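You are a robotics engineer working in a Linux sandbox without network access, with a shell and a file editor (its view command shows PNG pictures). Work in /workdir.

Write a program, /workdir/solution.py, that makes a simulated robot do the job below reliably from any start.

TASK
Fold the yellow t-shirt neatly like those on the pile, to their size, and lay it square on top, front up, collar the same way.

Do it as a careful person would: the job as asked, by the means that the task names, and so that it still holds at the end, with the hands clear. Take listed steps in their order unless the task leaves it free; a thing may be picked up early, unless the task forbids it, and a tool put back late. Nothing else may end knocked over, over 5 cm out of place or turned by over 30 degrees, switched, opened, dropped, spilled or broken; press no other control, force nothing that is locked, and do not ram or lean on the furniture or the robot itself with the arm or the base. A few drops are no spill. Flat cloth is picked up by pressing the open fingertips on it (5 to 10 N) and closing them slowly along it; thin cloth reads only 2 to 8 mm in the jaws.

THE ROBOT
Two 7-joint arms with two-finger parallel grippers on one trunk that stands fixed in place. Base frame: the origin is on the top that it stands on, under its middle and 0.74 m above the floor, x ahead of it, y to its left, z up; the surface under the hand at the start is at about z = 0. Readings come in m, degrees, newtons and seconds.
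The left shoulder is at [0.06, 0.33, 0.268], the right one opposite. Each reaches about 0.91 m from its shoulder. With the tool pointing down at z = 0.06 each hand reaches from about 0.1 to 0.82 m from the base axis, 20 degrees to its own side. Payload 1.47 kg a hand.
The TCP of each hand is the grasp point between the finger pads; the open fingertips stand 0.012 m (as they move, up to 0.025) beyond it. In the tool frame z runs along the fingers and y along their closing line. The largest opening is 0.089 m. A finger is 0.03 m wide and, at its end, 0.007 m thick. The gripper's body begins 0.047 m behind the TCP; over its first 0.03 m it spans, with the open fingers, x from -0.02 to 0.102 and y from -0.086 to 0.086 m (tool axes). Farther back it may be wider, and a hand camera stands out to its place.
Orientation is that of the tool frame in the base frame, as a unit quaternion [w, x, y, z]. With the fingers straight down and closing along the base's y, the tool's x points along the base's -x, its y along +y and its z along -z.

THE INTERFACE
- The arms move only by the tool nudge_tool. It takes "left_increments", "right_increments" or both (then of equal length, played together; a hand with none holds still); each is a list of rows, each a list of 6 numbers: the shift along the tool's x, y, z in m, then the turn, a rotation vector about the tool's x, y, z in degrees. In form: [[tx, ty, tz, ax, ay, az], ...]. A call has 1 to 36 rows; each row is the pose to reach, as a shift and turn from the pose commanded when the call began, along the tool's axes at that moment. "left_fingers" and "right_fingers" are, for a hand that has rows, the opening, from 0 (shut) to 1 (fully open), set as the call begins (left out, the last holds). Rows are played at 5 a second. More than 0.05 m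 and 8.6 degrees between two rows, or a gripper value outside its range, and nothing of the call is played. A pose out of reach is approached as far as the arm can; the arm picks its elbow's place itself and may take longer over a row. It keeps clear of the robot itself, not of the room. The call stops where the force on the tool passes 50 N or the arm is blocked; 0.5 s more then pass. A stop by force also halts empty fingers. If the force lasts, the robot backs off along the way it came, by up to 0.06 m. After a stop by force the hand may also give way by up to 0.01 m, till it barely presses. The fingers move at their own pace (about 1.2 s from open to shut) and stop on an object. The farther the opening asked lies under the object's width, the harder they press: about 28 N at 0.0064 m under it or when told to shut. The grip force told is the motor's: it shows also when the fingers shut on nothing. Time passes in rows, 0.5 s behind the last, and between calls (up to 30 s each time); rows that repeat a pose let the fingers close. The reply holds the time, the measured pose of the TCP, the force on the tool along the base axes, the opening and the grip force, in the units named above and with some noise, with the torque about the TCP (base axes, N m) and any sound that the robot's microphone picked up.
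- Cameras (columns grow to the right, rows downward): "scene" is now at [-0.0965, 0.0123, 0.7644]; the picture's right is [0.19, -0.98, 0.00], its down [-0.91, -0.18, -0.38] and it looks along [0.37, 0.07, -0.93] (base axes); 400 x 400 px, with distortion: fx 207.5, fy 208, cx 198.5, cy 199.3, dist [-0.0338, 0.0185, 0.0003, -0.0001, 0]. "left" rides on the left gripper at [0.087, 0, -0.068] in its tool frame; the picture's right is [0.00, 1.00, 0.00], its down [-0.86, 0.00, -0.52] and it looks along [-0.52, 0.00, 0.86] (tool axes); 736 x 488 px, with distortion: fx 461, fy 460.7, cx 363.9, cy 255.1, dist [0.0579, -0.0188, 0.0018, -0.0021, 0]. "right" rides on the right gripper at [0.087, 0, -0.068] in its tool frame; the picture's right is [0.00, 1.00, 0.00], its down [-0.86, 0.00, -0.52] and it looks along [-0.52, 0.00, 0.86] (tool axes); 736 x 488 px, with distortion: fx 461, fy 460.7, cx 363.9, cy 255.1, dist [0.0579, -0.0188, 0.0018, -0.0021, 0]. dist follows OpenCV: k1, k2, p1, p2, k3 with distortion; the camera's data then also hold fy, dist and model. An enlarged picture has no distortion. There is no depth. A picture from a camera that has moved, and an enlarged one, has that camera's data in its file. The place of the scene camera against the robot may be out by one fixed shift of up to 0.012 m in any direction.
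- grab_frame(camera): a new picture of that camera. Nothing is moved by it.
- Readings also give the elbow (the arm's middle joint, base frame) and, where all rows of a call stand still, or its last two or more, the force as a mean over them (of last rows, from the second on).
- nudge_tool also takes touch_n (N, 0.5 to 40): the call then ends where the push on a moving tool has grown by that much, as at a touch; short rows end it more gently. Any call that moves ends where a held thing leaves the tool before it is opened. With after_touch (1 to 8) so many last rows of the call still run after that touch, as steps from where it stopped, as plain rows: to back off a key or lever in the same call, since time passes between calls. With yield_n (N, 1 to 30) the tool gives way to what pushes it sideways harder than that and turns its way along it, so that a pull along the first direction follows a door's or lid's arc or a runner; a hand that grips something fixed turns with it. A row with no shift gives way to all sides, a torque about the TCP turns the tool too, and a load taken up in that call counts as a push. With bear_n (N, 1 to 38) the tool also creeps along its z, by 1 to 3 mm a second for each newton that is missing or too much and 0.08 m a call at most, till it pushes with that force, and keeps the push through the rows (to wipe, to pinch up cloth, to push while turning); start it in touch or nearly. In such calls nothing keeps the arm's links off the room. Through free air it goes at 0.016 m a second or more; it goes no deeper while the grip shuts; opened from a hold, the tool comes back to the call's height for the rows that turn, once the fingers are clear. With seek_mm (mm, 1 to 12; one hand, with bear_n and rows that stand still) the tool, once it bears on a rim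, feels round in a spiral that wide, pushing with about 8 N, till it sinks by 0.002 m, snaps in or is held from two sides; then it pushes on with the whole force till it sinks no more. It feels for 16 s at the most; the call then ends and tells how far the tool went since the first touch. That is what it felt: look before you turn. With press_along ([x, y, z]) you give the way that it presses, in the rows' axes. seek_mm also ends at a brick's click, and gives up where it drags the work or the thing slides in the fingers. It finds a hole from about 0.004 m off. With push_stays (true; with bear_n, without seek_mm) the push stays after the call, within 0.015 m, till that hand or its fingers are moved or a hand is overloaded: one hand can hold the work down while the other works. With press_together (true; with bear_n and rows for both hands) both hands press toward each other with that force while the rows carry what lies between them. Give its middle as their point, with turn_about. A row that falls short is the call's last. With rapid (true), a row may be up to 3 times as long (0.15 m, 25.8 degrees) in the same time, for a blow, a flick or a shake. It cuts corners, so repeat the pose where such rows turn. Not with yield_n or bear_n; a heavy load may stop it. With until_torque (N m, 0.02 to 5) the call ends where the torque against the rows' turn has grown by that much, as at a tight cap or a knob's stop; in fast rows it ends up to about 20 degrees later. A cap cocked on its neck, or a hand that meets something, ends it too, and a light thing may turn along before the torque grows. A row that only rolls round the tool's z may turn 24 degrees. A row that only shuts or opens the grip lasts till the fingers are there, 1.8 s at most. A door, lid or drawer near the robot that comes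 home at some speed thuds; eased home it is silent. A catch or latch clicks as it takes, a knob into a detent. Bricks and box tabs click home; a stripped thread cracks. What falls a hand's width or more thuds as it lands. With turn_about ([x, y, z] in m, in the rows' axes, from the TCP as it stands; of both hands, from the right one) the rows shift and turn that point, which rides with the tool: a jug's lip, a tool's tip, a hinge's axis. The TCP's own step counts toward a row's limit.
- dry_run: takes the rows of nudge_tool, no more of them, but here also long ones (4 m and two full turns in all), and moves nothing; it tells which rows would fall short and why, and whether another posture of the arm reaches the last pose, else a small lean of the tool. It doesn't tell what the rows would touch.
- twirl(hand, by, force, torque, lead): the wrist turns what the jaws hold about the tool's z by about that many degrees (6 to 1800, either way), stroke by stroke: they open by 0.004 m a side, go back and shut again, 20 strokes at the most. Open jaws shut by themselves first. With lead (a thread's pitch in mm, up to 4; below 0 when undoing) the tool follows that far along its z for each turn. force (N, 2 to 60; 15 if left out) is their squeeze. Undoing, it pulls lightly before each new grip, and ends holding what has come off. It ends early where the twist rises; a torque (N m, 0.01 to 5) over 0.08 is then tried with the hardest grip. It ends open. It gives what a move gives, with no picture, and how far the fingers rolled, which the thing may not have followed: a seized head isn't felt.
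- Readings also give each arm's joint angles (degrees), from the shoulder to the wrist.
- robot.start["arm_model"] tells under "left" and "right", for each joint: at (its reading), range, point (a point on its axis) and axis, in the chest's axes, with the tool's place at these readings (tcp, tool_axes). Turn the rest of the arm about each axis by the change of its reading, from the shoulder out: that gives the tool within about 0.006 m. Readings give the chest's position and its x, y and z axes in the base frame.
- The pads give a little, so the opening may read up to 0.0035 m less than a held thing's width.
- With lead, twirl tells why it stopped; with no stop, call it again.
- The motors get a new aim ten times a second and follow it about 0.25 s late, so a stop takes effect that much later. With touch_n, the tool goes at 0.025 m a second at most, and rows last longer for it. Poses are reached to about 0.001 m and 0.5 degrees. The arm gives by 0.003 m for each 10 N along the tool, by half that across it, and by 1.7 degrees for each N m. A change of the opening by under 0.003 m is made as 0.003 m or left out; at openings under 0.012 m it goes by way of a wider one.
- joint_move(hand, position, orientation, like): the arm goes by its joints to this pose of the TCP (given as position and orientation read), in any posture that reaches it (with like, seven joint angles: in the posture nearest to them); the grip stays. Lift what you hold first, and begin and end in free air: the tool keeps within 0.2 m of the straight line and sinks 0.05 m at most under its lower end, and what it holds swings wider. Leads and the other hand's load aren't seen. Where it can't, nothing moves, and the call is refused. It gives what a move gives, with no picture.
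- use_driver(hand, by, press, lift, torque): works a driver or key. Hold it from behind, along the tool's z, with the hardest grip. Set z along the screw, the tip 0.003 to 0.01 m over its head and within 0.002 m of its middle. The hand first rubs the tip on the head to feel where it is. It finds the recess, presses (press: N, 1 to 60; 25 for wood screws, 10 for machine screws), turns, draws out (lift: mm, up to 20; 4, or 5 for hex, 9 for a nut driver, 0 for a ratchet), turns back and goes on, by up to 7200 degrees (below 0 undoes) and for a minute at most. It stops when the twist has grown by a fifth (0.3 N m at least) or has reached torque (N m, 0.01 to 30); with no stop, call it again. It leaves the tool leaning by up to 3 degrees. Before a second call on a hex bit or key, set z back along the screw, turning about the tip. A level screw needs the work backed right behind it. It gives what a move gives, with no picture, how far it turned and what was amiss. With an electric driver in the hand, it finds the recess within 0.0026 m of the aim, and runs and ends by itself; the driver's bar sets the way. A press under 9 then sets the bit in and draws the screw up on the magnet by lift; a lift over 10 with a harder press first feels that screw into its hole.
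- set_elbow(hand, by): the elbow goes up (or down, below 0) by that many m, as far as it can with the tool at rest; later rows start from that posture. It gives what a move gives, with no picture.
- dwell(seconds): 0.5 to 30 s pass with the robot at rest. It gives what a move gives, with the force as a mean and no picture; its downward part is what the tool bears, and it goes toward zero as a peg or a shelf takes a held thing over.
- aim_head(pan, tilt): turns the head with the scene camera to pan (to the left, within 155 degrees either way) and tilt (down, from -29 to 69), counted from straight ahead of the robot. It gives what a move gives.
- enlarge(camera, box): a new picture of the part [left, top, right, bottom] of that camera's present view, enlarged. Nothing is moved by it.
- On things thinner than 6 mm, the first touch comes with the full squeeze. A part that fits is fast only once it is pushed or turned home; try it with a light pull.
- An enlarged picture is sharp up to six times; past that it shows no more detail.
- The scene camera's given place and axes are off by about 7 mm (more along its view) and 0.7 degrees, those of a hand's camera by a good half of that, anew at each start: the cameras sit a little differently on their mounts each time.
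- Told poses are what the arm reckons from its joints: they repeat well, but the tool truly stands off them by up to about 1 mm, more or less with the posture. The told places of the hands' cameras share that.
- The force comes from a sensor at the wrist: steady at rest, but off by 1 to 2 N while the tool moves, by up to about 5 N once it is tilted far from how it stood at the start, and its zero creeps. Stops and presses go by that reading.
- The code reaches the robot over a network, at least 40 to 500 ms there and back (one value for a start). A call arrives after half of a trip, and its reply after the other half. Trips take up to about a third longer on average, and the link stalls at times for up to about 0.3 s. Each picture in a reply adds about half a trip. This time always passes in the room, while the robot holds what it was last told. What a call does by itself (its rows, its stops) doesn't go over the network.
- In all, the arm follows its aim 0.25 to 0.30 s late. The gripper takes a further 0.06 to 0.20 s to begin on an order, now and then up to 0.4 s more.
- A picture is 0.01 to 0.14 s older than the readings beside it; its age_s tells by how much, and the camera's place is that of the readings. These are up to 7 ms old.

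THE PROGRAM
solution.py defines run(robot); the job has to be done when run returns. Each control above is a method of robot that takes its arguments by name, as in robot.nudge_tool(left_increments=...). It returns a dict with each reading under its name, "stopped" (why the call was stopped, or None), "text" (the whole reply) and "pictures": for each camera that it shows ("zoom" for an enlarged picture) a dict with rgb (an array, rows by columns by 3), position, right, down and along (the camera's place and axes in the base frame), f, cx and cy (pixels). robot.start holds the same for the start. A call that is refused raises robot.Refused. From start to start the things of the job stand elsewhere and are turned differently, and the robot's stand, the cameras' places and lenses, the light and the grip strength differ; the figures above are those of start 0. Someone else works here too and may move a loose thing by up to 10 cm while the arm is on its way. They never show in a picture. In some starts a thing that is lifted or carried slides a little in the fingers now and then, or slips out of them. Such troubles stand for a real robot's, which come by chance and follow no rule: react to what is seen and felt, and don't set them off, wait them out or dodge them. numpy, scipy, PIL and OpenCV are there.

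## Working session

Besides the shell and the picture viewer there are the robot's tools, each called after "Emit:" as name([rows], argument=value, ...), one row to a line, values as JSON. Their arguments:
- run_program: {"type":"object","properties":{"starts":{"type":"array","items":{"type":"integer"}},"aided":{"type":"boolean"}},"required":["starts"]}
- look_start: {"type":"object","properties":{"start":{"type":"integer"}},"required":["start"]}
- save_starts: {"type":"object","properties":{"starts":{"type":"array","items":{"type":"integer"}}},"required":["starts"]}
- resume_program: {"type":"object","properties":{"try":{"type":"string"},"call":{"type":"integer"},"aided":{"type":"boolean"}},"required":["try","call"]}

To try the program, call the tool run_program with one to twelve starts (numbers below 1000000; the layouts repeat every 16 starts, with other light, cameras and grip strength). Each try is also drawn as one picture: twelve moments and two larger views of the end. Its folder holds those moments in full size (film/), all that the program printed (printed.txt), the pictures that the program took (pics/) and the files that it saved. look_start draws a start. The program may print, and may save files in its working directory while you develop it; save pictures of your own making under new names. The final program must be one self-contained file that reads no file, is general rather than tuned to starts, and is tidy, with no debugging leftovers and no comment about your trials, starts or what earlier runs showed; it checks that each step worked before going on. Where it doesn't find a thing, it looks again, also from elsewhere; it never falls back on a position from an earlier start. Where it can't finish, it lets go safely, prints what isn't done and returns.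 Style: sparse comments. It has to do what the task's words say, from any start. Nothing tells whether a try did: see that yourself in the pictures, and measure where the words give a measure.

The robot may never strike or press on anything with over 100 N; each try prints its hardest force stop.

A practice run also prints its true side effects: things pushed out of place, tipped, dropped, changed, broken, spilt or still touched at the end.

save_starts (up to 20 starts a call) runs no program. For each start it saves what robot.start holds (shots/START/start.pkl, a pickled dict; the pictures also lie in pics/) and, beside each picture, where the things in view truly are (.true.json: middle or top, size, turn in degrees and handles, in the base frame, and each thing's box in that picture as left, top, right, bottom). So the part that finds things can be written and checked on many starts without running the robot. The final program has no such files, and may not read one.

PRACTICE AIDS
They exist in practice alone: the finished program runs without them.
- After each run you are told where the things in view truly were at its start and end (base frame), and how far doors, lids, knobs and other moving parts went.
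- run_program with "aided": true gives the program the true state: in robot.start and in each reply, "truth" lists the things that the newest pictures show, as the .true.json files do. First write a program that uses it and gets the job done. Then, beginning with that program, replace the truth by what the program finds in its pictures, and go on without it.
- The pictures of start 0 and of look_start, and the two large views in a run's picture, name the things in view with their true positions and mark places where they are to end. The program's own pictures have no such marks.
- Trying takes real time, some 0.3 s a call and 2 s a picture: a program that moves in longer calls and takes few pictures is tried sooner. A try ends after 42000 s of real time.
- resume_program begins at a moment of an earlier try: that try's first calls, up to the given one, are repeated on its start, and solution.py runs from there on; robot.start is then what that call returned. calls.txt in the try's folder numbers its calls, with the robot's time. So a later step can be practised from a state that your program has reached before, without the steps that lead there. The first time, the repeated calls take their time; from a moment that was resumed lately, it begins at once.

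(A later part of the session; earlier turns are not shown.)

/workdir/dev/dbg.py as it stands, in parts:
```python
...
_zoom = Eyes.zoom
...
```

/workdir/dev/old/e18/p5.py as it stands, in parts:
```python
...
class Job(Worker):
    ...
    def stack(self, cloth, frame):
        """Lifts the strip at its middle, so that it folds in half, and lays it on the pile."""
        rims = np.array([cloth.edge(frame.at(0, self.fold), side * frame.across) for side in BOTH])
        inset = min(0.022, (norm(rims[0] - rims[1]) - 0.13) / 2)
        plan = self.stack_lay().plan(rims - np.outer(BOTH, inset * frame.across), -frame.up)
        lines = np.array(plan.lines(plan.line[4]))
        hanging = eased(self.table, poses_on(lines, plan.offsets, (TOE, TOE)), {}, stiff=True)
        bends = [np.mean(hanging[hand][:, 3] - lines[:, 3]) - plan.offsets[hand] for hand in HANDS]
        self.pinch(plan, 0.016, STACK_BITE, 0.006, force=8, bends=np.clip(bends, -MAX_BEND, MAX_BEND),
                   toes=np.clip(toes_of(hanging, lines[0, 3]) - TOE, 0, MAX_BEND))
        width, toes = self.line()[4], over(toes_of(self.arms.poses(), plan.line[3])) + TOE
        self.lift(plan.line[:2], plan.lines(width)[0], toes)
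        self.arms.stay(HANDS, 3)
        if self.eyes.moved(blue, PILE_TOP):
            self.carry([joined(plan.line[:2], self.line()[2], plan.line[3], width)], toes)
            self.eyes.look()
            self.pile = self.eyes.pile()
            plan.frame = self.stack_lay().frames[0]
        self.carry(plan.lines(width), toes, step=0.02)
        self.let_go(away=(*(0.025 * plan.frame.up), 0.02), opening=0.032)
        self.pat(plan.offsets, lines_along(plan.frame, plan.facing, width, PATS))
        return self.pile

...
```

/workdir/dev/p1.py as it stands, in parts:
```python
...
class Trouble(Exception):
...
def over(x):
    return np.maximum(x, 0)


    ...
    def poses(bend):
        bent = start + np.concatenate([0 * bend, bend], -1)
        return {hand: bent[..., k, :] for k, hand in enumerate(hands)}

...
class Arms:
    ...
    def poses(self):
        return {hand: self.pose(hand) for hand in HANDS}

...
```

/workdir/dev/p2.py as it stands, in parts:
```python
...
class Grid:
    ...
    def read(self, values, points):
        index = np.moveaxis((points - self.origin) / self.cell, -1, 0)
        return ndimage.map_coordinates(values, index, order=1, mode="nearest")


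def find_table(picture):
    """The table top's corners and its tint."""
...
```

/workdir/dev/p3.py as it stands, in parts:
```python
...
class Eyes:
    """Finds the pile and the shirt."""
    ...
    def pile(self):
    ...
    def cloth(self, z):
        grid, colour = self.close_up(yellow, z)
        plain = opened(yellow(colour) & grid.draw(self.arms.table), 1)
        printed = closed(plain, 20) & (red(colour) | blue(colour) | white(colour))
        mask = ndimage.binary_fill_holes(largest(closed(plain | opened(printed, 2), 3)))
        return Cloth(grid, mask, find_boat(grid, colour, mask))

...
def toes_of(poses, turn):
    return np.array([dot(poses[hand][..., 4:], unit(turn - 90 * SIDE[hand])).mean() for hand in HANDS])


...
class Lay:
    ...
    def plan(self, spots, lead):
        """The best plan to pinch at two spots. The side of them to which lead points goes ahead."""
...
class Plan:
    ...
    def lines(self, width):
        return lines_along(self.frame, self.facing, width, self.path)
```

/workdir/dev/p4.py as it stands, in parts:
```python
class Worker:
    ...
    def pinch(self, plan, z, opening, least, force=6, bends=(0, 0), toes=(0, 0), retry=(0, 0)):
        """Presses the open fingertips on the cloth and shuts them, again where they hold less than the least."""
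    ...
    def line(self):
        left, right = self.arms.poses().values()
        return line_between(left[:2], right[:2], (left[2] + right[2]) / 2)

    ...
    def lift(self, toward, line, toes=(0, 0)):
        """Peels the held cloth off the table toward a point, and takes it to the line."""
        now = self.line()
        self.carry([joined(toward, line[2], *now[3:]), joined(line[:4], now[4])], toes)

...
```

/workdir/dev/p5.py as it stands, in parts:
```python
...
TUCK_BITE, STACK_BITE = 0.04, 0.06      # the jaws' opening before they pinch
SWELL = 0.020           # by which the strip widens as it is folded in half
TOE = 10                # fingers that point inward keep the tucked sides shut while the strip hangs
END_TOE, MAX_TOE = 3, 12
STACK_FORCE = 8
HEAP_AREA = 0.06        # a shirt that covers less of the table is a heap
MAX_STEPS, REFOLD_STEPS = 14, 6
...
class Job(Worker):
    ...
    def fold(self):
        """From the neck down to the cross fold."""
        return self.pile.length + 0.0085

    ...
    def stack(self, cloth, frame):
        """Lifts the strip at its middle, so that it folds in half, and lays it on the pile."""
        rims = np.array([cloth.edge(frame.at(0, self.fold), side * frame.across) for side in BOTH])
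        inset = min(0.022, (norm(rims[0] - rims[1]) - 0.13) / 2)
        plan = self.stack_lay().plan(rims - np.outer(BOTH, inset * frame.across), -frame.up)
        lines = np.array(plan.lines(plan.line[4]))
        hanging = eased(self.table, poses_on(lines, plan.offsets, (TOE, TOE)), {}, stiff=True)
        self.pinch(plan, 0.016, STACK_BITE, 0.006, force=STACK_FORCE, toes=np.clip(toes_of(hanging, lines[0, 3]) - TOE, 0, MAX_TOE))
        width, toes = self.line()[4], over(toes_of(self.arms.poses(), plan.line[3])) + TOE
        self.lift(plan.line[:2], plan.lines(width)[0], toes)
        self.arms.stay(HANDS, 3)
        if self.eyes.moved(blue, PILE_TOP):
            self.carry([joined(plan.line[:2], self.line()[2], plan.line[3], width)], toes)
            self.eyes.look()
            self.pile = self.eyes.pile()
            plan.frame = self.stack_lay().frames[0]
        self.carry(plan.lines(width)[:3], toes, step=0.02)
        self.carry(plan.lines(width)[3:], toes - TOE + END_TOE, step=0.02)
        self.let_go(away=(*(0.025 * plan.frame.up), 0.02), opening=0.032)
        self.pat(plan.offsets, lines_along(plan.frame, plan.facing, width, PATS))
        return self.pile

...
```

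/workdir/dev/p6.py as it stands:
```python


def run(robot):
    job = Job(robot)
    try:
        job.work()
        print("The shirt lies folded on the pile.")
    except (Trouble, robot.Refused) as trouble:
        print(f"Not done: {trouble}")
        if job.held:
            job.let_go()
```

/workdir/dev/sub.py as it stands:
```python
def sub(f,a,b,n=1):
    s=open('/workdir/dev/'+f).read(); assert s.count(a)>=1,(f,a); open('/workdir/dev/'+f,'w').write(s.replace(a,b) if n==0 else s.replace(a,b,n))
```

View /tmp/m217.png

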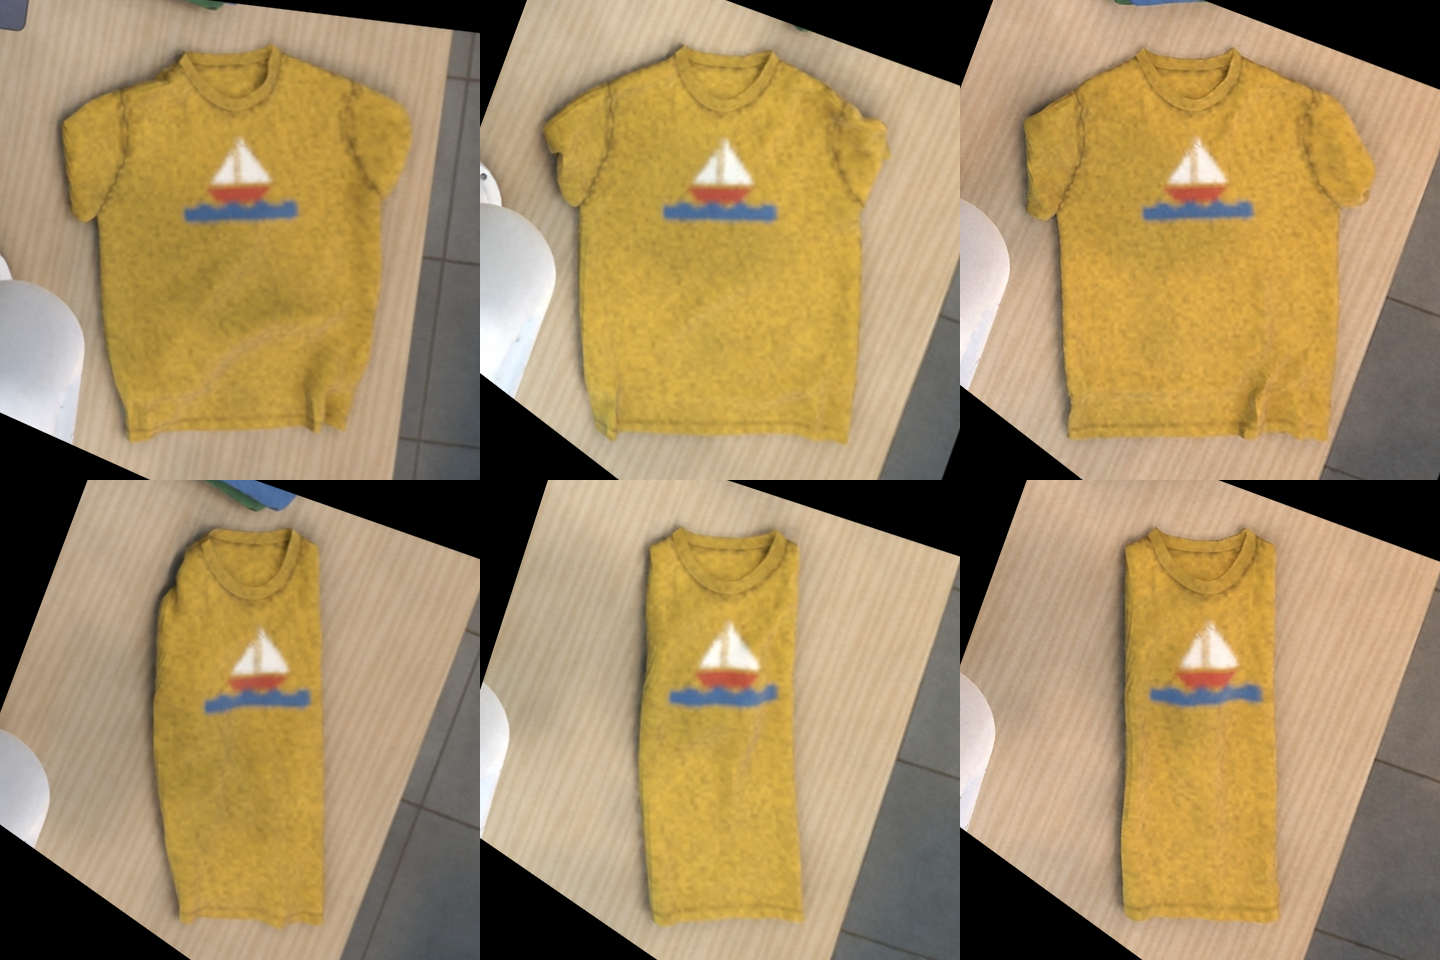

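```bash
cd /workdir/dev; python3 - <<'EOF'
from sub import sub
sub('p5.py','SWELL = 0.020 ','SWELL = 0.018 ')
sub('p5.py','''TOE = 10                # fingers that point inward keep the tucked sides shut while the strip hangs
END_TOE, MAX_TOE = 3, 12
STACK_FORCE = 8
''','''HANG_TOE = 11           # fingers that point inward keep the tucked sides shut while the strip hangs
LAID_TOE, MAX_PINCH_TOE = 3, 12
''')
sub('p5.py','self.pile.length + 0.0085','self.pile.length + 0.006')
sub('p5.py','plan.offsets, (TOE, TOE)), {}','plan.offsets, (HANG_TOE, HANG_TOE)), {}')
sub('p5.py','''        self.pinch(plan, 0.016, STACK_BITE, 0.006, force=STACK_FORCE, toes=np.clip(toes_of(hanging, lines[0, 3]) - TOE, 0, MAX_TOE))
        width, toes = self.line()[4], over(toes_of(self.arms.poses(), plan.line[3])) + TOE
        self.lift(plan.line[:2], plan.lines(width)[0], toes)
''','''        self.pinch(plan, 0.016, STACK_BITE, 0.006, force=8,
                   toes=np.clip(toes_of(hanging, lines[0, 3]) - HANG_TOE, 0, MAX_PINCH_TOE))
        width, toes = self.line()[4], over(toes_of(self.arms.poses(), plan.line[3]))
        self.lift(plan.line[:2], plan.lines(width)[0], toes + HANG_TOE)
''')
sub('p5.py','plan.line[3], width)], toes)','plan.line[3], width)], toes + HANG_TOE)')
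sub('p5.py','[:3], toes, step=0.02)','[:3], toes + HANG_TOE, step=0.02)')
sub('p5.py','toes - TOE + END_TOE','toes + LAID_TOE')
EOF
cat log.py > e20.py; bash mockall.sh e20.py > /tmp/all20.txt; grep -E "^[0-9]+ sim|Traceback|Error|TROUBLE" /tmp/all20.txt | tr '\n' ';'; echo; grep -c FAULTS /tmp/all20.txt /tmp/all19.txt
cat p1.py p2.py p3.py p4.py p5.py p6.py > ../solution.py; cp ../solution.py old/final_e20.py; mkdir -p old/e20; cp p[1-6].py old/e20/
diff old/final_e16.py ../solution.py; python3 -m pyflakes ../solution.py 2>&1 | head; python3 -c "
import ast,re;s=open('/workdir/solution.py').read();ast.parse(s);print(max(map(len,s.splitlines())), re.findall(r'\bTOE\b|open\(|pickle|truth',s))"
```

```text
0 sim 133 cpu 39;1 sim 133 cpu 30;2 sim 135 cpu 32;3 sim 132 cpu 43;4 sim 134 cpu 27;5 sim 132 cpu 27;6 sim 130 cpu 51;7 sim 135 cpu 20;8 sim 131 cpu 31;9 sim 139 cpu 30;10 sim 138 cpu 25;11 sim 138 cpu 30;12 sim 145 cpu 44;13 sim 132 cpu 29;14 sim 136 cpu 25;15 sim 129 cpu 55;
/tmp/all20.txt:6
/tmp/all19.txt:6
973,975c973,975
< SWELL = 0.023           # by which the strip widens as it is folded in half
< TOE = 7                 # fingers that point inward keep the tucked sides shut while the strip hangs
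< MAX_BEND = 12
---
> SWELL = 0.018           # by which the strip widens as it is folded in half
> HANG_TOE = 11           # fingers that point inward keep the tucked sides shut while the strip hangs
> LAID_TOE, MAX_PINCH_TOE = 3, 12
1006c1006
<         return self.pile.length + 0.0085
---
>         return self.pile.length + 0.006
1124,1129c1124,1128
<         hanging = eased(self.table, poses_on(lines, plan.offsets, (TOE, TOE)), {}, stiff=True)
<         bends = [np.mean(hanging[hand][:, 3] - lines[:, 3]) - plan.offsets[hand] for hand in HANDS]
<         self.pinch(plan, 0.016, STACK_BITE, 0.006, force=8, bends=np.clip(bends, -MAX_BEND, MAX_BEND),
<                    toes=np.clip(toes_of(hanging, lines[0, 3]) - TOE, 0, MAX_BEND))
<         width, toes = self.line()[4], over(toes_of(self.arms.poses(), plan.line[3])) + TOE
<         self.lift(plan.line[:2], plan.lines(width)[0], toes)
---
>         hanging = eased(self.table, poses_on(lines, plan.offsets, (HANG_TOE, HANG_TOE)), {}, stiff=True)
>         self.pinch(plan, 0.016, STACK_BITE, 0.006, force=8,
>                    toes=np.clip(toes_of(hanging, lines[0, 3]) - HANG_TOE, 0, MAX_PINCH_TOE))
>         width, toes = self.line()[4], over(toes_of(self.arms.poses(), plan.line[3]))
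>         self.lift(plan.line[:2], plan.lines(width)[0], toes + HANG_TOE)
1132c1131
<             self.carry([joined(plan.line[:2], self.line()[2], plan.line[3], width)], toes)
---
>             self.carry([joined(plan.line[:2], self.line()[2], plan.line[3], width)], toes + HANG_TOE)
1136c1135,1136
<         self.carry(plan.lines(width), toes, step=0.02)
---
>         self.carry(plan.lines(width)[:3], toes + HANG_TOE, step=0.02)
>         self.carry(plan.lines(width)[3:], toes + LAID_TOE, step=0.02)
python3.13: No module named pyflakes
128 []
```

```bash
cd /workdir; cmp solution.py dev/old/final_e20.py && echo "solution.py is final_e20"; ls runs | tail -3; grep FAULTS /tmp/all20.txt | cut -c1-260
```

```text
solution.py is final_e20
023_start220
023_start222
023_start223
      FAULTS [0.001 0.    0.    0.    0.    0.014 0.    0.    0.   ] {'l': [0.18, 0.38, 0.26, 76.0, -34.51, -3.25], 'r': [0.15, 0.25, 0.26, -84.46, -36.35, 8.16]} #48 {} rows=11 t=114.8 real=69 
      FAULTS [0.001 0.    0.    0.    0.    0.009 0.    0.    0.   ] {'l': [0.2, 0.39, 0.26, 74.0, -29.94, -3.41], 'r': [0.16, 0.26, 0.26, -85.74, -27.9, 9.03]} #50 {} rows=9 t=116.4 real=101 
      FAULTS [0.    0.016 0.    0.    0.    0.    0.    0.    0.   ] {'l': [0.15, 0.29, 0.26, 109.0, -47.11, -26.57], 'r': [0.19, 0.16, 0.26, -71.0, -3.58, 10.4]} #50 {} rows=12 t=118.6 real=86 
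      FAULTS [0.    0.    0.    0.    0.    0.    0.022 0.    0.   ] {'l': [0.39, 0.04, 0.28, -180.0, 0.0, 0.0], 'r': [0.42, -0.33, 0.24, -175.43, 0.12, 3.41]} #1 {} rows=2 t=1.1 real=116 
      FAULTS [0.    0.018 0.    0.    0.    0.    0.    0.    0.   ] {'l': [0.15, 0.34, 0.26, 92.92, -56.23, -28.06], 'r': [0.16, 0.21, 0.26, 92.15, -0.81, 23.15]} #53 {} rows=12 t=124.5 real=160 
      FAULTS [0.026 0.    0.    0.    0.    0.    0.    0.    0.   ] {'l': [0.57, -0.4, 0.02, -70.0, 32.81, -48.27], 'r': [0.35, -0.48, 0.02, -70.0, -0.14, 0.01]} #25 {} rows=8 t=61.1 real=206 
```

Emit:
run_program(starts=[224,225,226,227,230,231,232,233,236,237,238,239], aided=false)

```text
start 224: the program ran to its end; ended at 256 s after 123 calls; force stops 0; side effects: none; picture: runs/024_start224/film.png
truly, at the start (base frame, m): yellow t-shirt middle [0.257, 0.192, 0.031], its own corners (two of the hem, then the upper outer ends) [[0.228, 0.175, 0.008], [0.254, 0.173, 0.001], [0.329, 0.116, 0.001], [0.214, 0.286, 0.002]], the middle of its top edge [0.298, 0.216, 0.002], 21% lying open; folded blue t-shirt middle [0.219, -0.158, 0.031], turned -90.0 degrees; folded green t-shirt middle [0.229, -0.155, 0.01], turned -92.0 degrees
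truly, at the end (base frame, m): yellow t-shirt middle [0.199, -0.161, 0.054], its own corners (two of the hem, then the upper outer ends) [[0.284, -0.118, 0.048], [0.271, -0.181, 0.048], [0.248, -0.152, 0.051], [0.236, -0.221, 0.059]], the middle of its top edge [0.317, -0.159, 0.043], 27% lying open; folded blue t-shirt middle [0.219, -0.158, 0.031], turned -90.0 degrees; folded green t-shirt middle [0.229, -0.155, 0.01], turned -92.0 degrees
The shirt lies folded on the pile.

start 225: the program ran to its end; ended at 241 s after 124 calls; force stops 0; side effects: none; picture: runs/024_start225/film.png
truly, at the start (base frame, m): yellow t-shirt middle [0.288, 0.033, 0.031], its own corners (two of the hem, then the upper outer ends) [[0.314, 0.054, 0.008], [0.288, 0.052, 0.001], [0.205, 0.096, 0.001], [0.346, -0.053, 0.002]], the middle of its top edge [0.252, 0.003, 0.002], 21% lying open; folded blue t-shirt middle [0.286, 0.284, 0.031], turned 76.0 degrees; folded green t-shirt middle [0.276, 0.284, 0.01], turned 73.0 degrees
truly, at the end (base frame, m): yellow t-shirt middle [0.294, 0.283, 0.055], its own corners (two of the hem, then the upper outer ends) [[0.214, 0.273, 0.054], [0.24, 0.328, 0.05], [0.225, 0.31, 0.064], [0.266, 0.305, 0.058]], the middle of its top edge [0.178, 0.3, 0.043], 30% lying open; folded blue t-shirt middle [0.286, 0.284, 0.031], turned 76.0 degrees; folded green t-shirt middle [0.276, 0.284, 0.01], turned 73.0 degrees
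The shirt lies folded on the pile.

start 226: the program ran to its end; ended at 250 s after 122 calls; force stops 0; side effects: none; picture: runs/024_start226/film.png
truly, at the start (base frame, m): yellow t-shirt middle [0.373, 0.003, 0.031], its own corners (two of the hem, then the upper outer ends) [[0.407, 0.001, 0.008], [0.386, 0.017, 0.001], [0.353, 0.105, 0.001], [0.358, -0.1, 0.002]], the middle of its top edge [0.326, 0.004, 0.002], 21% lying open; folded blue t-shirt middle [0.302, 0.289, 0.031], turned 74.0 degrees; folded green t-shirt middle [0.293, 0.288, 0.01], turned 71.0 degrees
truly, at the end (base frame, m): yellow t-shirt middle [0.315, 0.287, 0.056], its own corners (two of the hem, then the upper outer ends) [[0.256, 0.274, 0.063], [0.258, 0.305, 0.058], [0.241, 0.264, 0.065], [0.267, 0.29, 0.049]], the middle of its top edge [0.204, 0.307, 0.043], 28% lying open; folded blue t-shirt middle [0.302, 0.289, 0.031], turned 74.0 degrees; folded green t-shirt middle [0.293, 0.288, 0.01], turned 71.0 degrees
The shirt lies folded on the pile.

start 227: the program ran to its end; ended at 248 s after 124 calls; force stops 0; side effects: none; picture: runs/024_start227/film.png
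truly, at the start (base frame, m): yellow t-shirt middle [0.288, -0.124, 0.031], its own corners (two of the hem, then the upper outer ends) [[0.322, -0.119, 0.008], [0.298, -0.108, 0.001], [0.247, -0.029, 0.001], [0.297, -0.228, 0.002]], the middle of its top edge [0.242, -0.133, 0.002], 22% lying open; folded blue t-shirt middle [0.342, 0.227, 0.031], turned 113.0 degrees; folded green t-shirt middle [0.334, 0.22, 0.01], turned 111.0 degrees
truly, at the end (base frame, m): yellow t-shirt middle [0.354, 0.234, 0.053], its own corners (two of the hem, then the upper outer ends) [[0.296, 0.188, 0.046], [0.274, 0.24, 0.051], [0.337, 0.17, 0.061], [0.295, 0.233, 0.052]], the middle of its top edge [0.246, 0.202, 0.043], 29% lying open; folded blue t-shirt middle [0.342, 0.228, 0.031], turned 113.0 degrees; folded green t-shirt middle [0.334, 0.22, 0.01], turned 111.0 degrees
The shirt lies folded on the pile.

start 230: the program ran to its end; ended at 213 s after 107 calls; force stops 0; side effects: none; picture: runs/024_start230/film.png
truly, at the start (base frame, m): yellow t-shirt middle [0.294, -0.147, 0.031], its own corners (two of the hem, then the upper outer ends) [[0.282, -0.179, 0.008], [0.304, -0.163, 0.001], [0.397, -0.156, 0.001], [0.199, -0.104, 0.002]], the middle of its top edge [0.308, -0.102, 0.002], 21% lying open; folded blue t-shirt middle [0.412, -0.389, 0.031], turned -59.0 degrees; folded green t-shirt middle [0.419, -0.382, 0.01], turned -62.0 degrees
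truly, at the end (base frame, m): yellow t-shirt middle [0.401, -0.399, 0.055], its own corners (two of the hem, then the upper outer ends) [[0.444, -0.329, 0.049], [0.483, -0.39, 0.044], [0.412, -0.328, 0.064], [0.443, -0.37, 0.058]], the middle of its top edge [0.501, -0.343, 0.043], 29% lying open; folded blue t-shirt middle [0.412, -0.389, 0.031], turned -59.0 degrees; folded green t-shirt middle [0.419, -0.382, 0.01], turned -62.0 degrees
The shirt lies folded on the pile.

start 231: the program ran to its end; ended at 251 s after 110 calls; force stops 0; side effects: none; picture: runs/024_start231/film.png
truly, at the start (base frame, m): yellow t-shirt middle [0.196, -0.092, 0.031], its own corners (two of the hem, then the upper outer ends) [[0.176, -0.12, 0.008], [0.201, -0.11, 0.001], [0.293, -0.129, 0.001], [0.116, -0.026, 0.002]], the middle of its top edge [0.222, -0.053, 0.002], 21% lying open; folded blue t-shirt middle [0.377, -0.327, 0.031], turned -27.0 degrees; folded green t-shirt middle [0.376, -0.313, 0.01], turned -29.0 degrees
truly, at the end (base frame, m): yellow t-shirt middle [0.373, -0.337, 0.056], its own corners (two of the hem, then the upper outer ends) [[0.347, -0.258, 0.047], [0.425, -0.28, 0.047], [0.357, -0.288, 0.057], [0.418, -0.286, 0.064]], the middle of its top edge [0.425, -0.236, 0.043], 29% lying open; folded blue t-shirt middle [0.377, -0.327, 0.031], turned -27.0 degrees; folded green t-shirt middle [0.376, -0.313, 0.01], turned -29.0 degrees
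The shirt lies folded on the pile.

start 232: the program ran to its end; ended at 270 s after 125 calls; force stops 0; side effects: none; picture: runs/024_start232/film.png
truly, at the start (base frame, m): yellow t-shirt middle [0.304, -0.205, 0.031], its own corners (two of the hem, then the upper outer ends) [[0.338, -0.199, 0.008], [0.313, -0.188, 0.001], [0.26, -0.111, 0.001], [0.316, -0.308, 0.002]], the middle of its top edge [0.259, -0.216, 0.002], 21% lying open; folded blue t-shirt middle [0.335, 0.12, 0.031], turned 58.0 degrees; folded green t-shirt middle [0.327, 0.118, 0.01], turned 55.0 degrees
truly, at the end (base frame, m): yellow t-shirt middle [0.342, 0.113, 0.054], its own corners (two of the hem, then the upper outer ends) [[0.271, 0.127, 0.046], [0.306, 0.191, 0.055], [0.283, 0.106, 0.063], [0.306, 0.16, 0.049]], the middle of its top edge [0.247, 0.177, 0.043], 30% lying open; folded blue t-shirt middle [0.336, 0.12, 0.031], turned 58.0 degrees; folded green t-shirt middle [0.327, 0.118, 0.01], turned 55.0 degrees
The shirt lies folded on the pile.

start 233: the program ran to its end; ended at 263 s after 133 calls; force stops 0; side effects: none; picture: runs/024_start233/film.png
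truly, at the start (base frame, m): yellow t-shirt middle [0.211, -0.177, 0.031], its own corners (two of the hem, then the upper outer ends) [[0.243, -0.165, 0.008], [0.217, -0.159, 0.001], [0.15, -0.094, 0.001], [0.242, -0.276, 0.002]], the middle of its top edge [0.168, -0.196, 0.002], 22% lying open; folded blue t-shirt middle [0.233, 0.129, 0.031], turned 78.0 degrees; folded green t-shirt middle [0.223, 0.131, 0.01], turned 76.0 degrees
truly, at the end (base frame, m): yellow t-shirt middle [0.239, 0.126, 0.054], its own corners (two of the hem, then the upper outer ends) [[0.163, 0.117, 0.045], [0.182, 0.155, 0.057], [0.155, 0.11, 0.05], [0.197, 0.15, 0.058]], the middle of its top edge [0.122, 0.146, 0.043], 29% lying open; folded blue t-shirt middle [0.233, 0.129, 0.031], turned 78.0 degrees; folded green t-shirt middle [0.223, 0.131, 0.01], turned 76.0 degrees
The shirt lies folded on the pile.

start 236: the program ran to its end; ended at 249 s after 140 calls; force stops 0; side effects: none; picture: runs/024_start236/film.png
truly, at the start (base frame, m): yellow t-shirt middle [0.267, -0.053, 0.031], its own corners (two of the hem, then the upper outer ends) [[0.299, -0.04, 0.008], [0.273, -0.034, 0.001], [0.206, 0.032, 0.001], [0.297, -0.152, 0.002]], the middle of its top edge [0.224, -0.071, 0.002], 21% lying open
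truly, at the end (base frame, m): yellow t-shirt middle [0.293, 0.278, 0.054], its own corners (two of the hem, then the upper outer ends) [[0.219, 0.252, 0.044], [0.215, 0.332, 0.053], [0.242, 0.219, 0.065], [0.262, 0.302, 0.048]], the middle of its top edge [0.177, 0.265, 0.043], 28% lying open; folded blue t-shirt middle [0.281, 0.277, 0.031], turned 92.0 degrees; folded green t-shirt middle [0.271, 0.272, 0.01], turned 90.0 degrees
The shirt lies folded on the pile.

start 237: the program ran to its end; ended at 247 s after 123 calls; force stops 0; side effects: none; picture: runs/024_start237/film.png
truly, at the start (base frame, m): yellow t-shirt middle [0.208, 0.156, 0.031], its own corners (two of the hem, then the upper outer ends) [[0.18, 0.137, 0.008], [0.207, 0.137, 0.001], [0.286, 0.086, 0.001], [0.158, 0.246, 0.002]], the middle of its top edge [0.247, 0.183, 0.002], 22% lying open; folded blue t-shirt middle [0.261, -0.158, 0.031], turned -90.0 degrees; folded green t-shirt middle [0.271, -0.155, 0.01], turned -92.0 degrees
truly, at the end (base frame, m): yellow t-shirt middle [0.241, -0.162, 0.054], its own corners (two of the hem, then the upper outer ends) [[0.309, -0.108, 0.047], [0.306, -0.168, 0.046], [0.279, -0.114, 0.051], [0.294, -0.206, 0.062]], the middle of its top edge [0.363, -0.167, 0.043], 28% lying open; folded blue t-shirt middle [0.261, -0.158, 0.031], turned -90.0 degrees; folded green t-shirt middle [0.271, -0.155, 0.01], turned -92.0 degrees
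The shirt lies folded on the pile.

start 238: the program ran to its end; ended at 257 s after 127 calls; force stops 0; side effects: none; picture: runs/024_start238/film.png
truly, at the start (base frame, m): yellow t-shirt middle [0.288, -0.153, 0.031], its own corners (two of the hem, then the upper outer ends) [[0.32, -0.143, 0.008], [0.295, -0.136, 0.001], [0.233, -0.065, 0.001], [0.312, -0.254, 0.002]], the middle of its top edge [0.244, -0.169, 0.002], 21% lying open; folded blue t-shirt middle [0.273, 0.079, 0.031], turned 113.0 degrees; folded green t-shirt middle [0.266, 0.071, 0.01], turned 110.0 degrees
truly, at the end (base frame, m): yellow t-shirt middle [0.283, 0.083, 0.054], its own corners (two of the hem, then the upper outer ends) [[0.248, 0.018, 0.046], [0.199, 0.095, 0.043], [0.239, 0.033, 0.057], [0.243, 0.002, 0.044]], the middle of its top edge [0.156, 0.058, 0.044], 33% lying open; folded blue t-shirt middle [0.274, 0.079, 0.031], turned 113.0 degrees; folded green t-shirt middle [0.266, 0.071, 0.01], turned 110.0 degrees
The shirt lies folded on the pile.

start 239: the program ran to its end; ended at 264 s after 109 calls; force stops 0; side effects: none; picture: runs/024_start239/film.png
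truly, at the start (base frame, m): yellow t-shirt middle [0.291, 0.259, 0.031], its own corners (two of the hem, then the upper outer ends) [[0.258, 0.25, 0.008], [0.283, 0.242, 0.001], [0.343, 0.17, 0.001], [0.27, 0.361, 0.002]], the middle of its top edge [0.336, 0.274, 0.002], 22% lying open; folded blue t-shirt middle [0.264, -0.048, 0.031], turned -74.0 degrees; folded green t-shirt middle [0.274, -0.036, 0.01], turned -77.0 degrees
truly, at the end (base frame, m): yellow t-shirt middle [0.25, -0.054, 0.056], its own corners (two of the hem, then the upper outer ends) [[0.295, -0.011, 0.045], [0.315, -0.039, 0.05], [0.284, -0.011, 0.052], [0.321, -0.09, 0.06]], the middle of its top edge [0.367, -0.017, 0.043], 28% lying open; folded blue t-shirt middle [0.264, -0.048, 0.031], turned -74.0 degrees; folded green t-shirt middle [0.274, -0.036, 0.01], turned -77.0 degrees
The shirt lies folded on the pile.
```

```bash
cd /workdir; cat runs/024_*/printed.txt | sort | uniq -c; python3 dev/final_ends.py 024; cp /tmp/m.png /tmp/m024.png
```

```text
     12 The shirt lies folded on the pile.
224 pile 18.7x22.6 | packet 17.8 (17.4..18.4) x 23.0 | edges L -0.6 R -0.2 collar -0.6 fold +1.0 | widest beyond pile L -0.1 R -0.1 | collar off +0.0 | turn +1.5
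225 pile 18.8x22.7 | packet 19.2 (17.7..20.3) x 23.4 | edges L +0.5 R -0.1 collar +0.5 fold +0.2 | widest beyond pile L +1.2 R +0.3 | collar off -0.7 | turn -1.6
226 pile 18.9x22.8 | packet 18.2 (18.0..18.8) x 23.6 | edges L -0.4 R -0.4 collar +0.4 fold +0.5 | widest beyond pile L +0.2 R -0.1 | collar off +1.4 | turn -1.3
227 pile 19.2x23.1 | packet 19.4 (18.5..20.8) x 24.7 | edges L -0.2 R +0.4 collar +0.9 fold +0.7 | widest beyond pile L +0.9 R +0.8 | collar off -1.5 | turn -0.4
230 pile 18.7x22.3 | packet 19.4 (17.8..20.8) x 23.3 | edges L +0.5 R +0.1 collar +0.4 fold +0.5 | widest beyond pile L +1.3 R +0.6 | collar off +0.4 | turn -1.1
231 pile 18.6x22.5 | packet 18.9 (18.0..19.6) x 23.3 | edges L +0.5 R -0.2 collar +0.7 fold +0.1 | widest beyond pile L +0.9 R +0.1 | collar off +1.0 | turn -1.5
232 pile 19.1x23.0 | packet 19.5 (18.0..21.1) x 23.9 | edges L +0.5 R -0.0 collar +0.9 fold -0.0 | widest beyond pile L +2.2 R +0.5 | collar off +0.5 | turn -2.0
233 pile 18.7x22.7 | packet 18.8 (17.1..20.2) x 24.1 | edges L +0.1 R -0.1 collar +1.3 fold +0.1 | widest beyond pile L +0.7 R +0.7 | collar off +0.4 | turn +1.6
236 pile 18.8x22.7 | packet 18.1 (16.9..18.8) x 24.2 | edges L -0.3 R -0.4 collar +0.9 fold +0.6 | widest beyond pile L +0.1 R +0.1 | collar off +1.1 | turn -0.2
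237 pile 18.8x22.8 | packet 18.3 (17.3..19.0) x 23.7 | edges L -0.6 R +0.1 collar -0.1 fold +0.9 | widest beyond pile L -0.0 R +0.4 | collar off -0.7 | turn -1.7
238 pile 19.0x22.8 | packet 20.5 (19.2..22.3) x 24.8 | edges L +0.1 R +1.4 collar +1.4 fold +0.5 | widest beyond pile L +1.4 R +2.0 | collar off -3.1 | turn +1.3
239 pile 18.8x22.8 | packet 17.8 (16.8..18.5) x 24.1 | edges L -0.7 R -0.3 collar +0.5 fold +0.7 | widest beyond pile L -0.2 R +0.1 | collar off +0.5 | turn -0.3
```

View /tmp/m024.png

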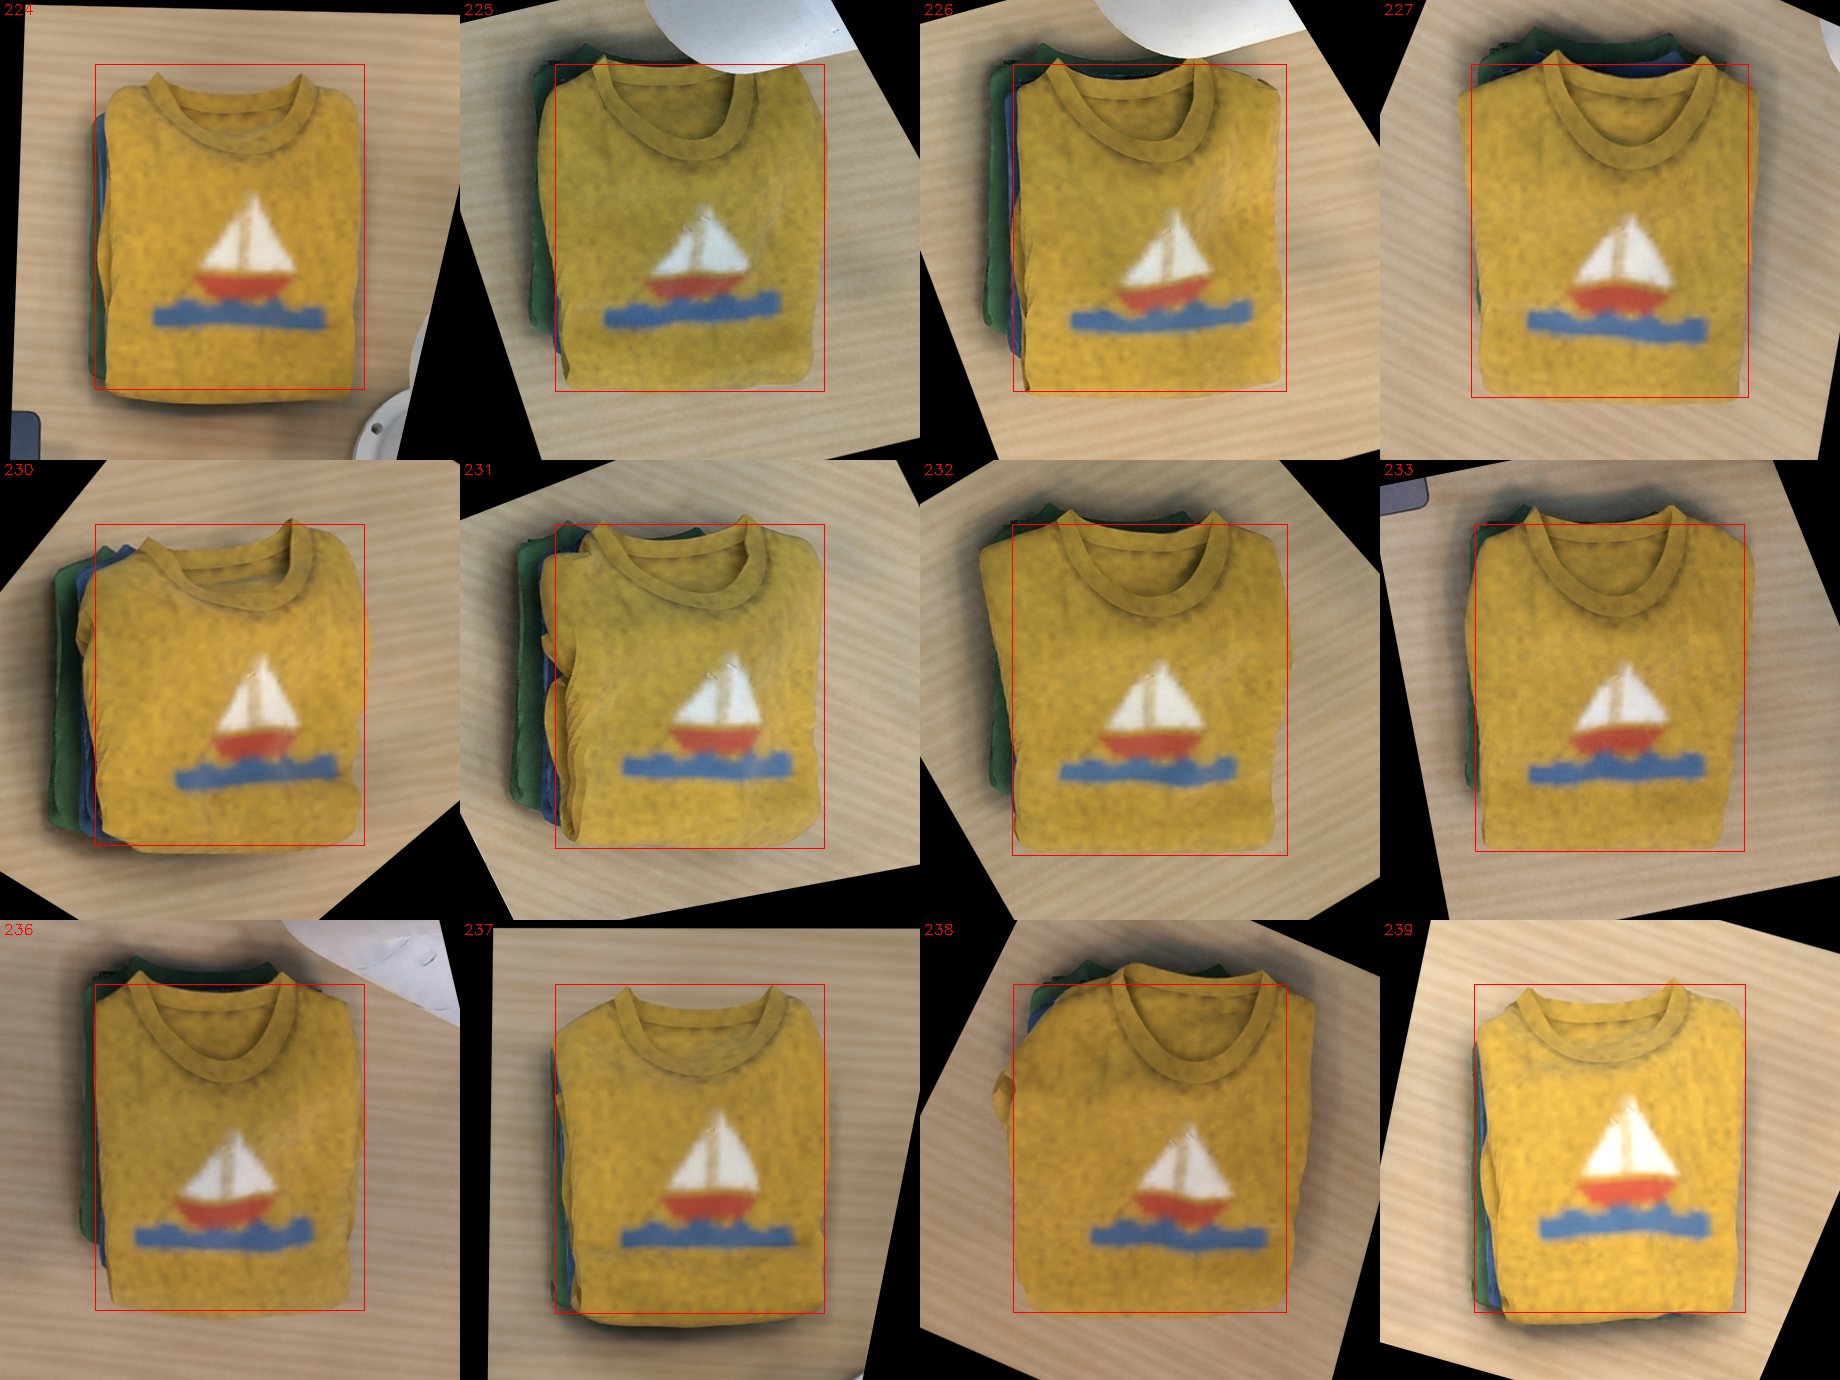

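```bash
cd /workdir; cat > dev/t19.py <<'EOF'
"""t19.py RUNS: flat shirts and strips of any build, found again in the zoom pictures; cached in /tmp/fs_RUN.pkl"""
import sys,glob,json,pickle,cv2,numpy as np
exec(''.join(open('/workdir/dev/'+f).read() for f in ('p1.py','p2.py','p3.py')))
def load(f):
    cam={k:(np.array(v) if isinstance(v,list) else v) for k,v in json.load(open(f)).items()}
    cam['rgb']=cv2.imread(f[:-4]+'png')[...,::-1].copy(); return cam
class A: pass
num=lambda f:int(f.split('/')[-1].split('_')[0])
for run in sys.argv[1:]:
  out={}
  for d in sorted(glob.glob('/workdir/runs/'+run+'_*')):
    scenes=sorted(glob.glob(d+'/pics/*_scene.json')); zooms=sorted(glob.glob(d+'/pics/*_zoom.json'))
    a=A(); a.table,wood=find_table(load(scenes[-1])); e=Eyes(a,wood); found=[]
    for z in zooms:
        before=[s for s in scenes if num(s)==num(z)-1]
        if not before: continue
        e.scene=load(before[0]); cam=load(z); e.zoom=lambda pts:cam
        try: c=e.cloth(0.008)
        except Exception: continue
        found.append((z,c.grid.origin,c.grid.size,np.packbits(c.mask),None if not c.boat else (c.boat.neck,c.boat.heading),c.area))
    out[d]=found; print(d[-12:],['%d:%.3f%s'%(num(f[0]),f[5],'b' if f[4] else '') for f in found],flush=True)
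  pickle.dump(out,open(f'/tmp/fs_{run}.pkl','wb'))
EOF
(python3 dev/t19.py 024 022 020 017 > /tmp/fa.txt 2>&1 & python3 dev/t19.py 023 021 018 016 > /tmp/fb.txt 2>&1; wait); head -12 /tmp/fa.txt; tail -3 /tmp/fa.txt /tmp/fb.txt
```

```text
024_start224 ['24:0.029', '55:0.085', '76:0.130b', '106:0.070b', '150:0.044b']
024_start225 ['25:0.034', '53:0.082', '89:0.136b', '113:0.074b', '150:0.048b']
024_start226 ['25:0.035', '51:0.086', '86:0.138b', '111:0.074b', '148:0.047b']
024_start227 ['24:0.035', '51:0.090b', '89:0.142b', '112:0.078b', '150:0.051b']
024_start230 ['22:0.030', '50:0.082', '73:0.133b', '99:0.072b', '129:0.046b']
024_start231 ['22:0.029', '50:0.070', '72:0.133b', '99:0.073b', '132:0.046b']
024_start232 ['24:0.034', '51:0.086b', '91:0.136b', '113:0.075b', '152:0.051b']
024_start233 ['24:0.033', '53:0.082b', '94:0.138b', '118:0.074b', '160:0.049b']
024_start236 ['23:0.033', '53:0.073', '96:0.133b', '130:0.072b', '165:0.047b']
024_start237 ['24:0.030', '62:0.088', '82:0.136b', '113:0.073b', '149:0.046b']
024_start238 ['24:0.033', '51:0.075b', '86:0.138b', '107:0.078b', '152:0.054b']
024_start239 ['22:0.030', '53:0.076', '77:0.137b', '101:0.074b', '133:0.045b']tail: option used in invalid context -- 3
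```

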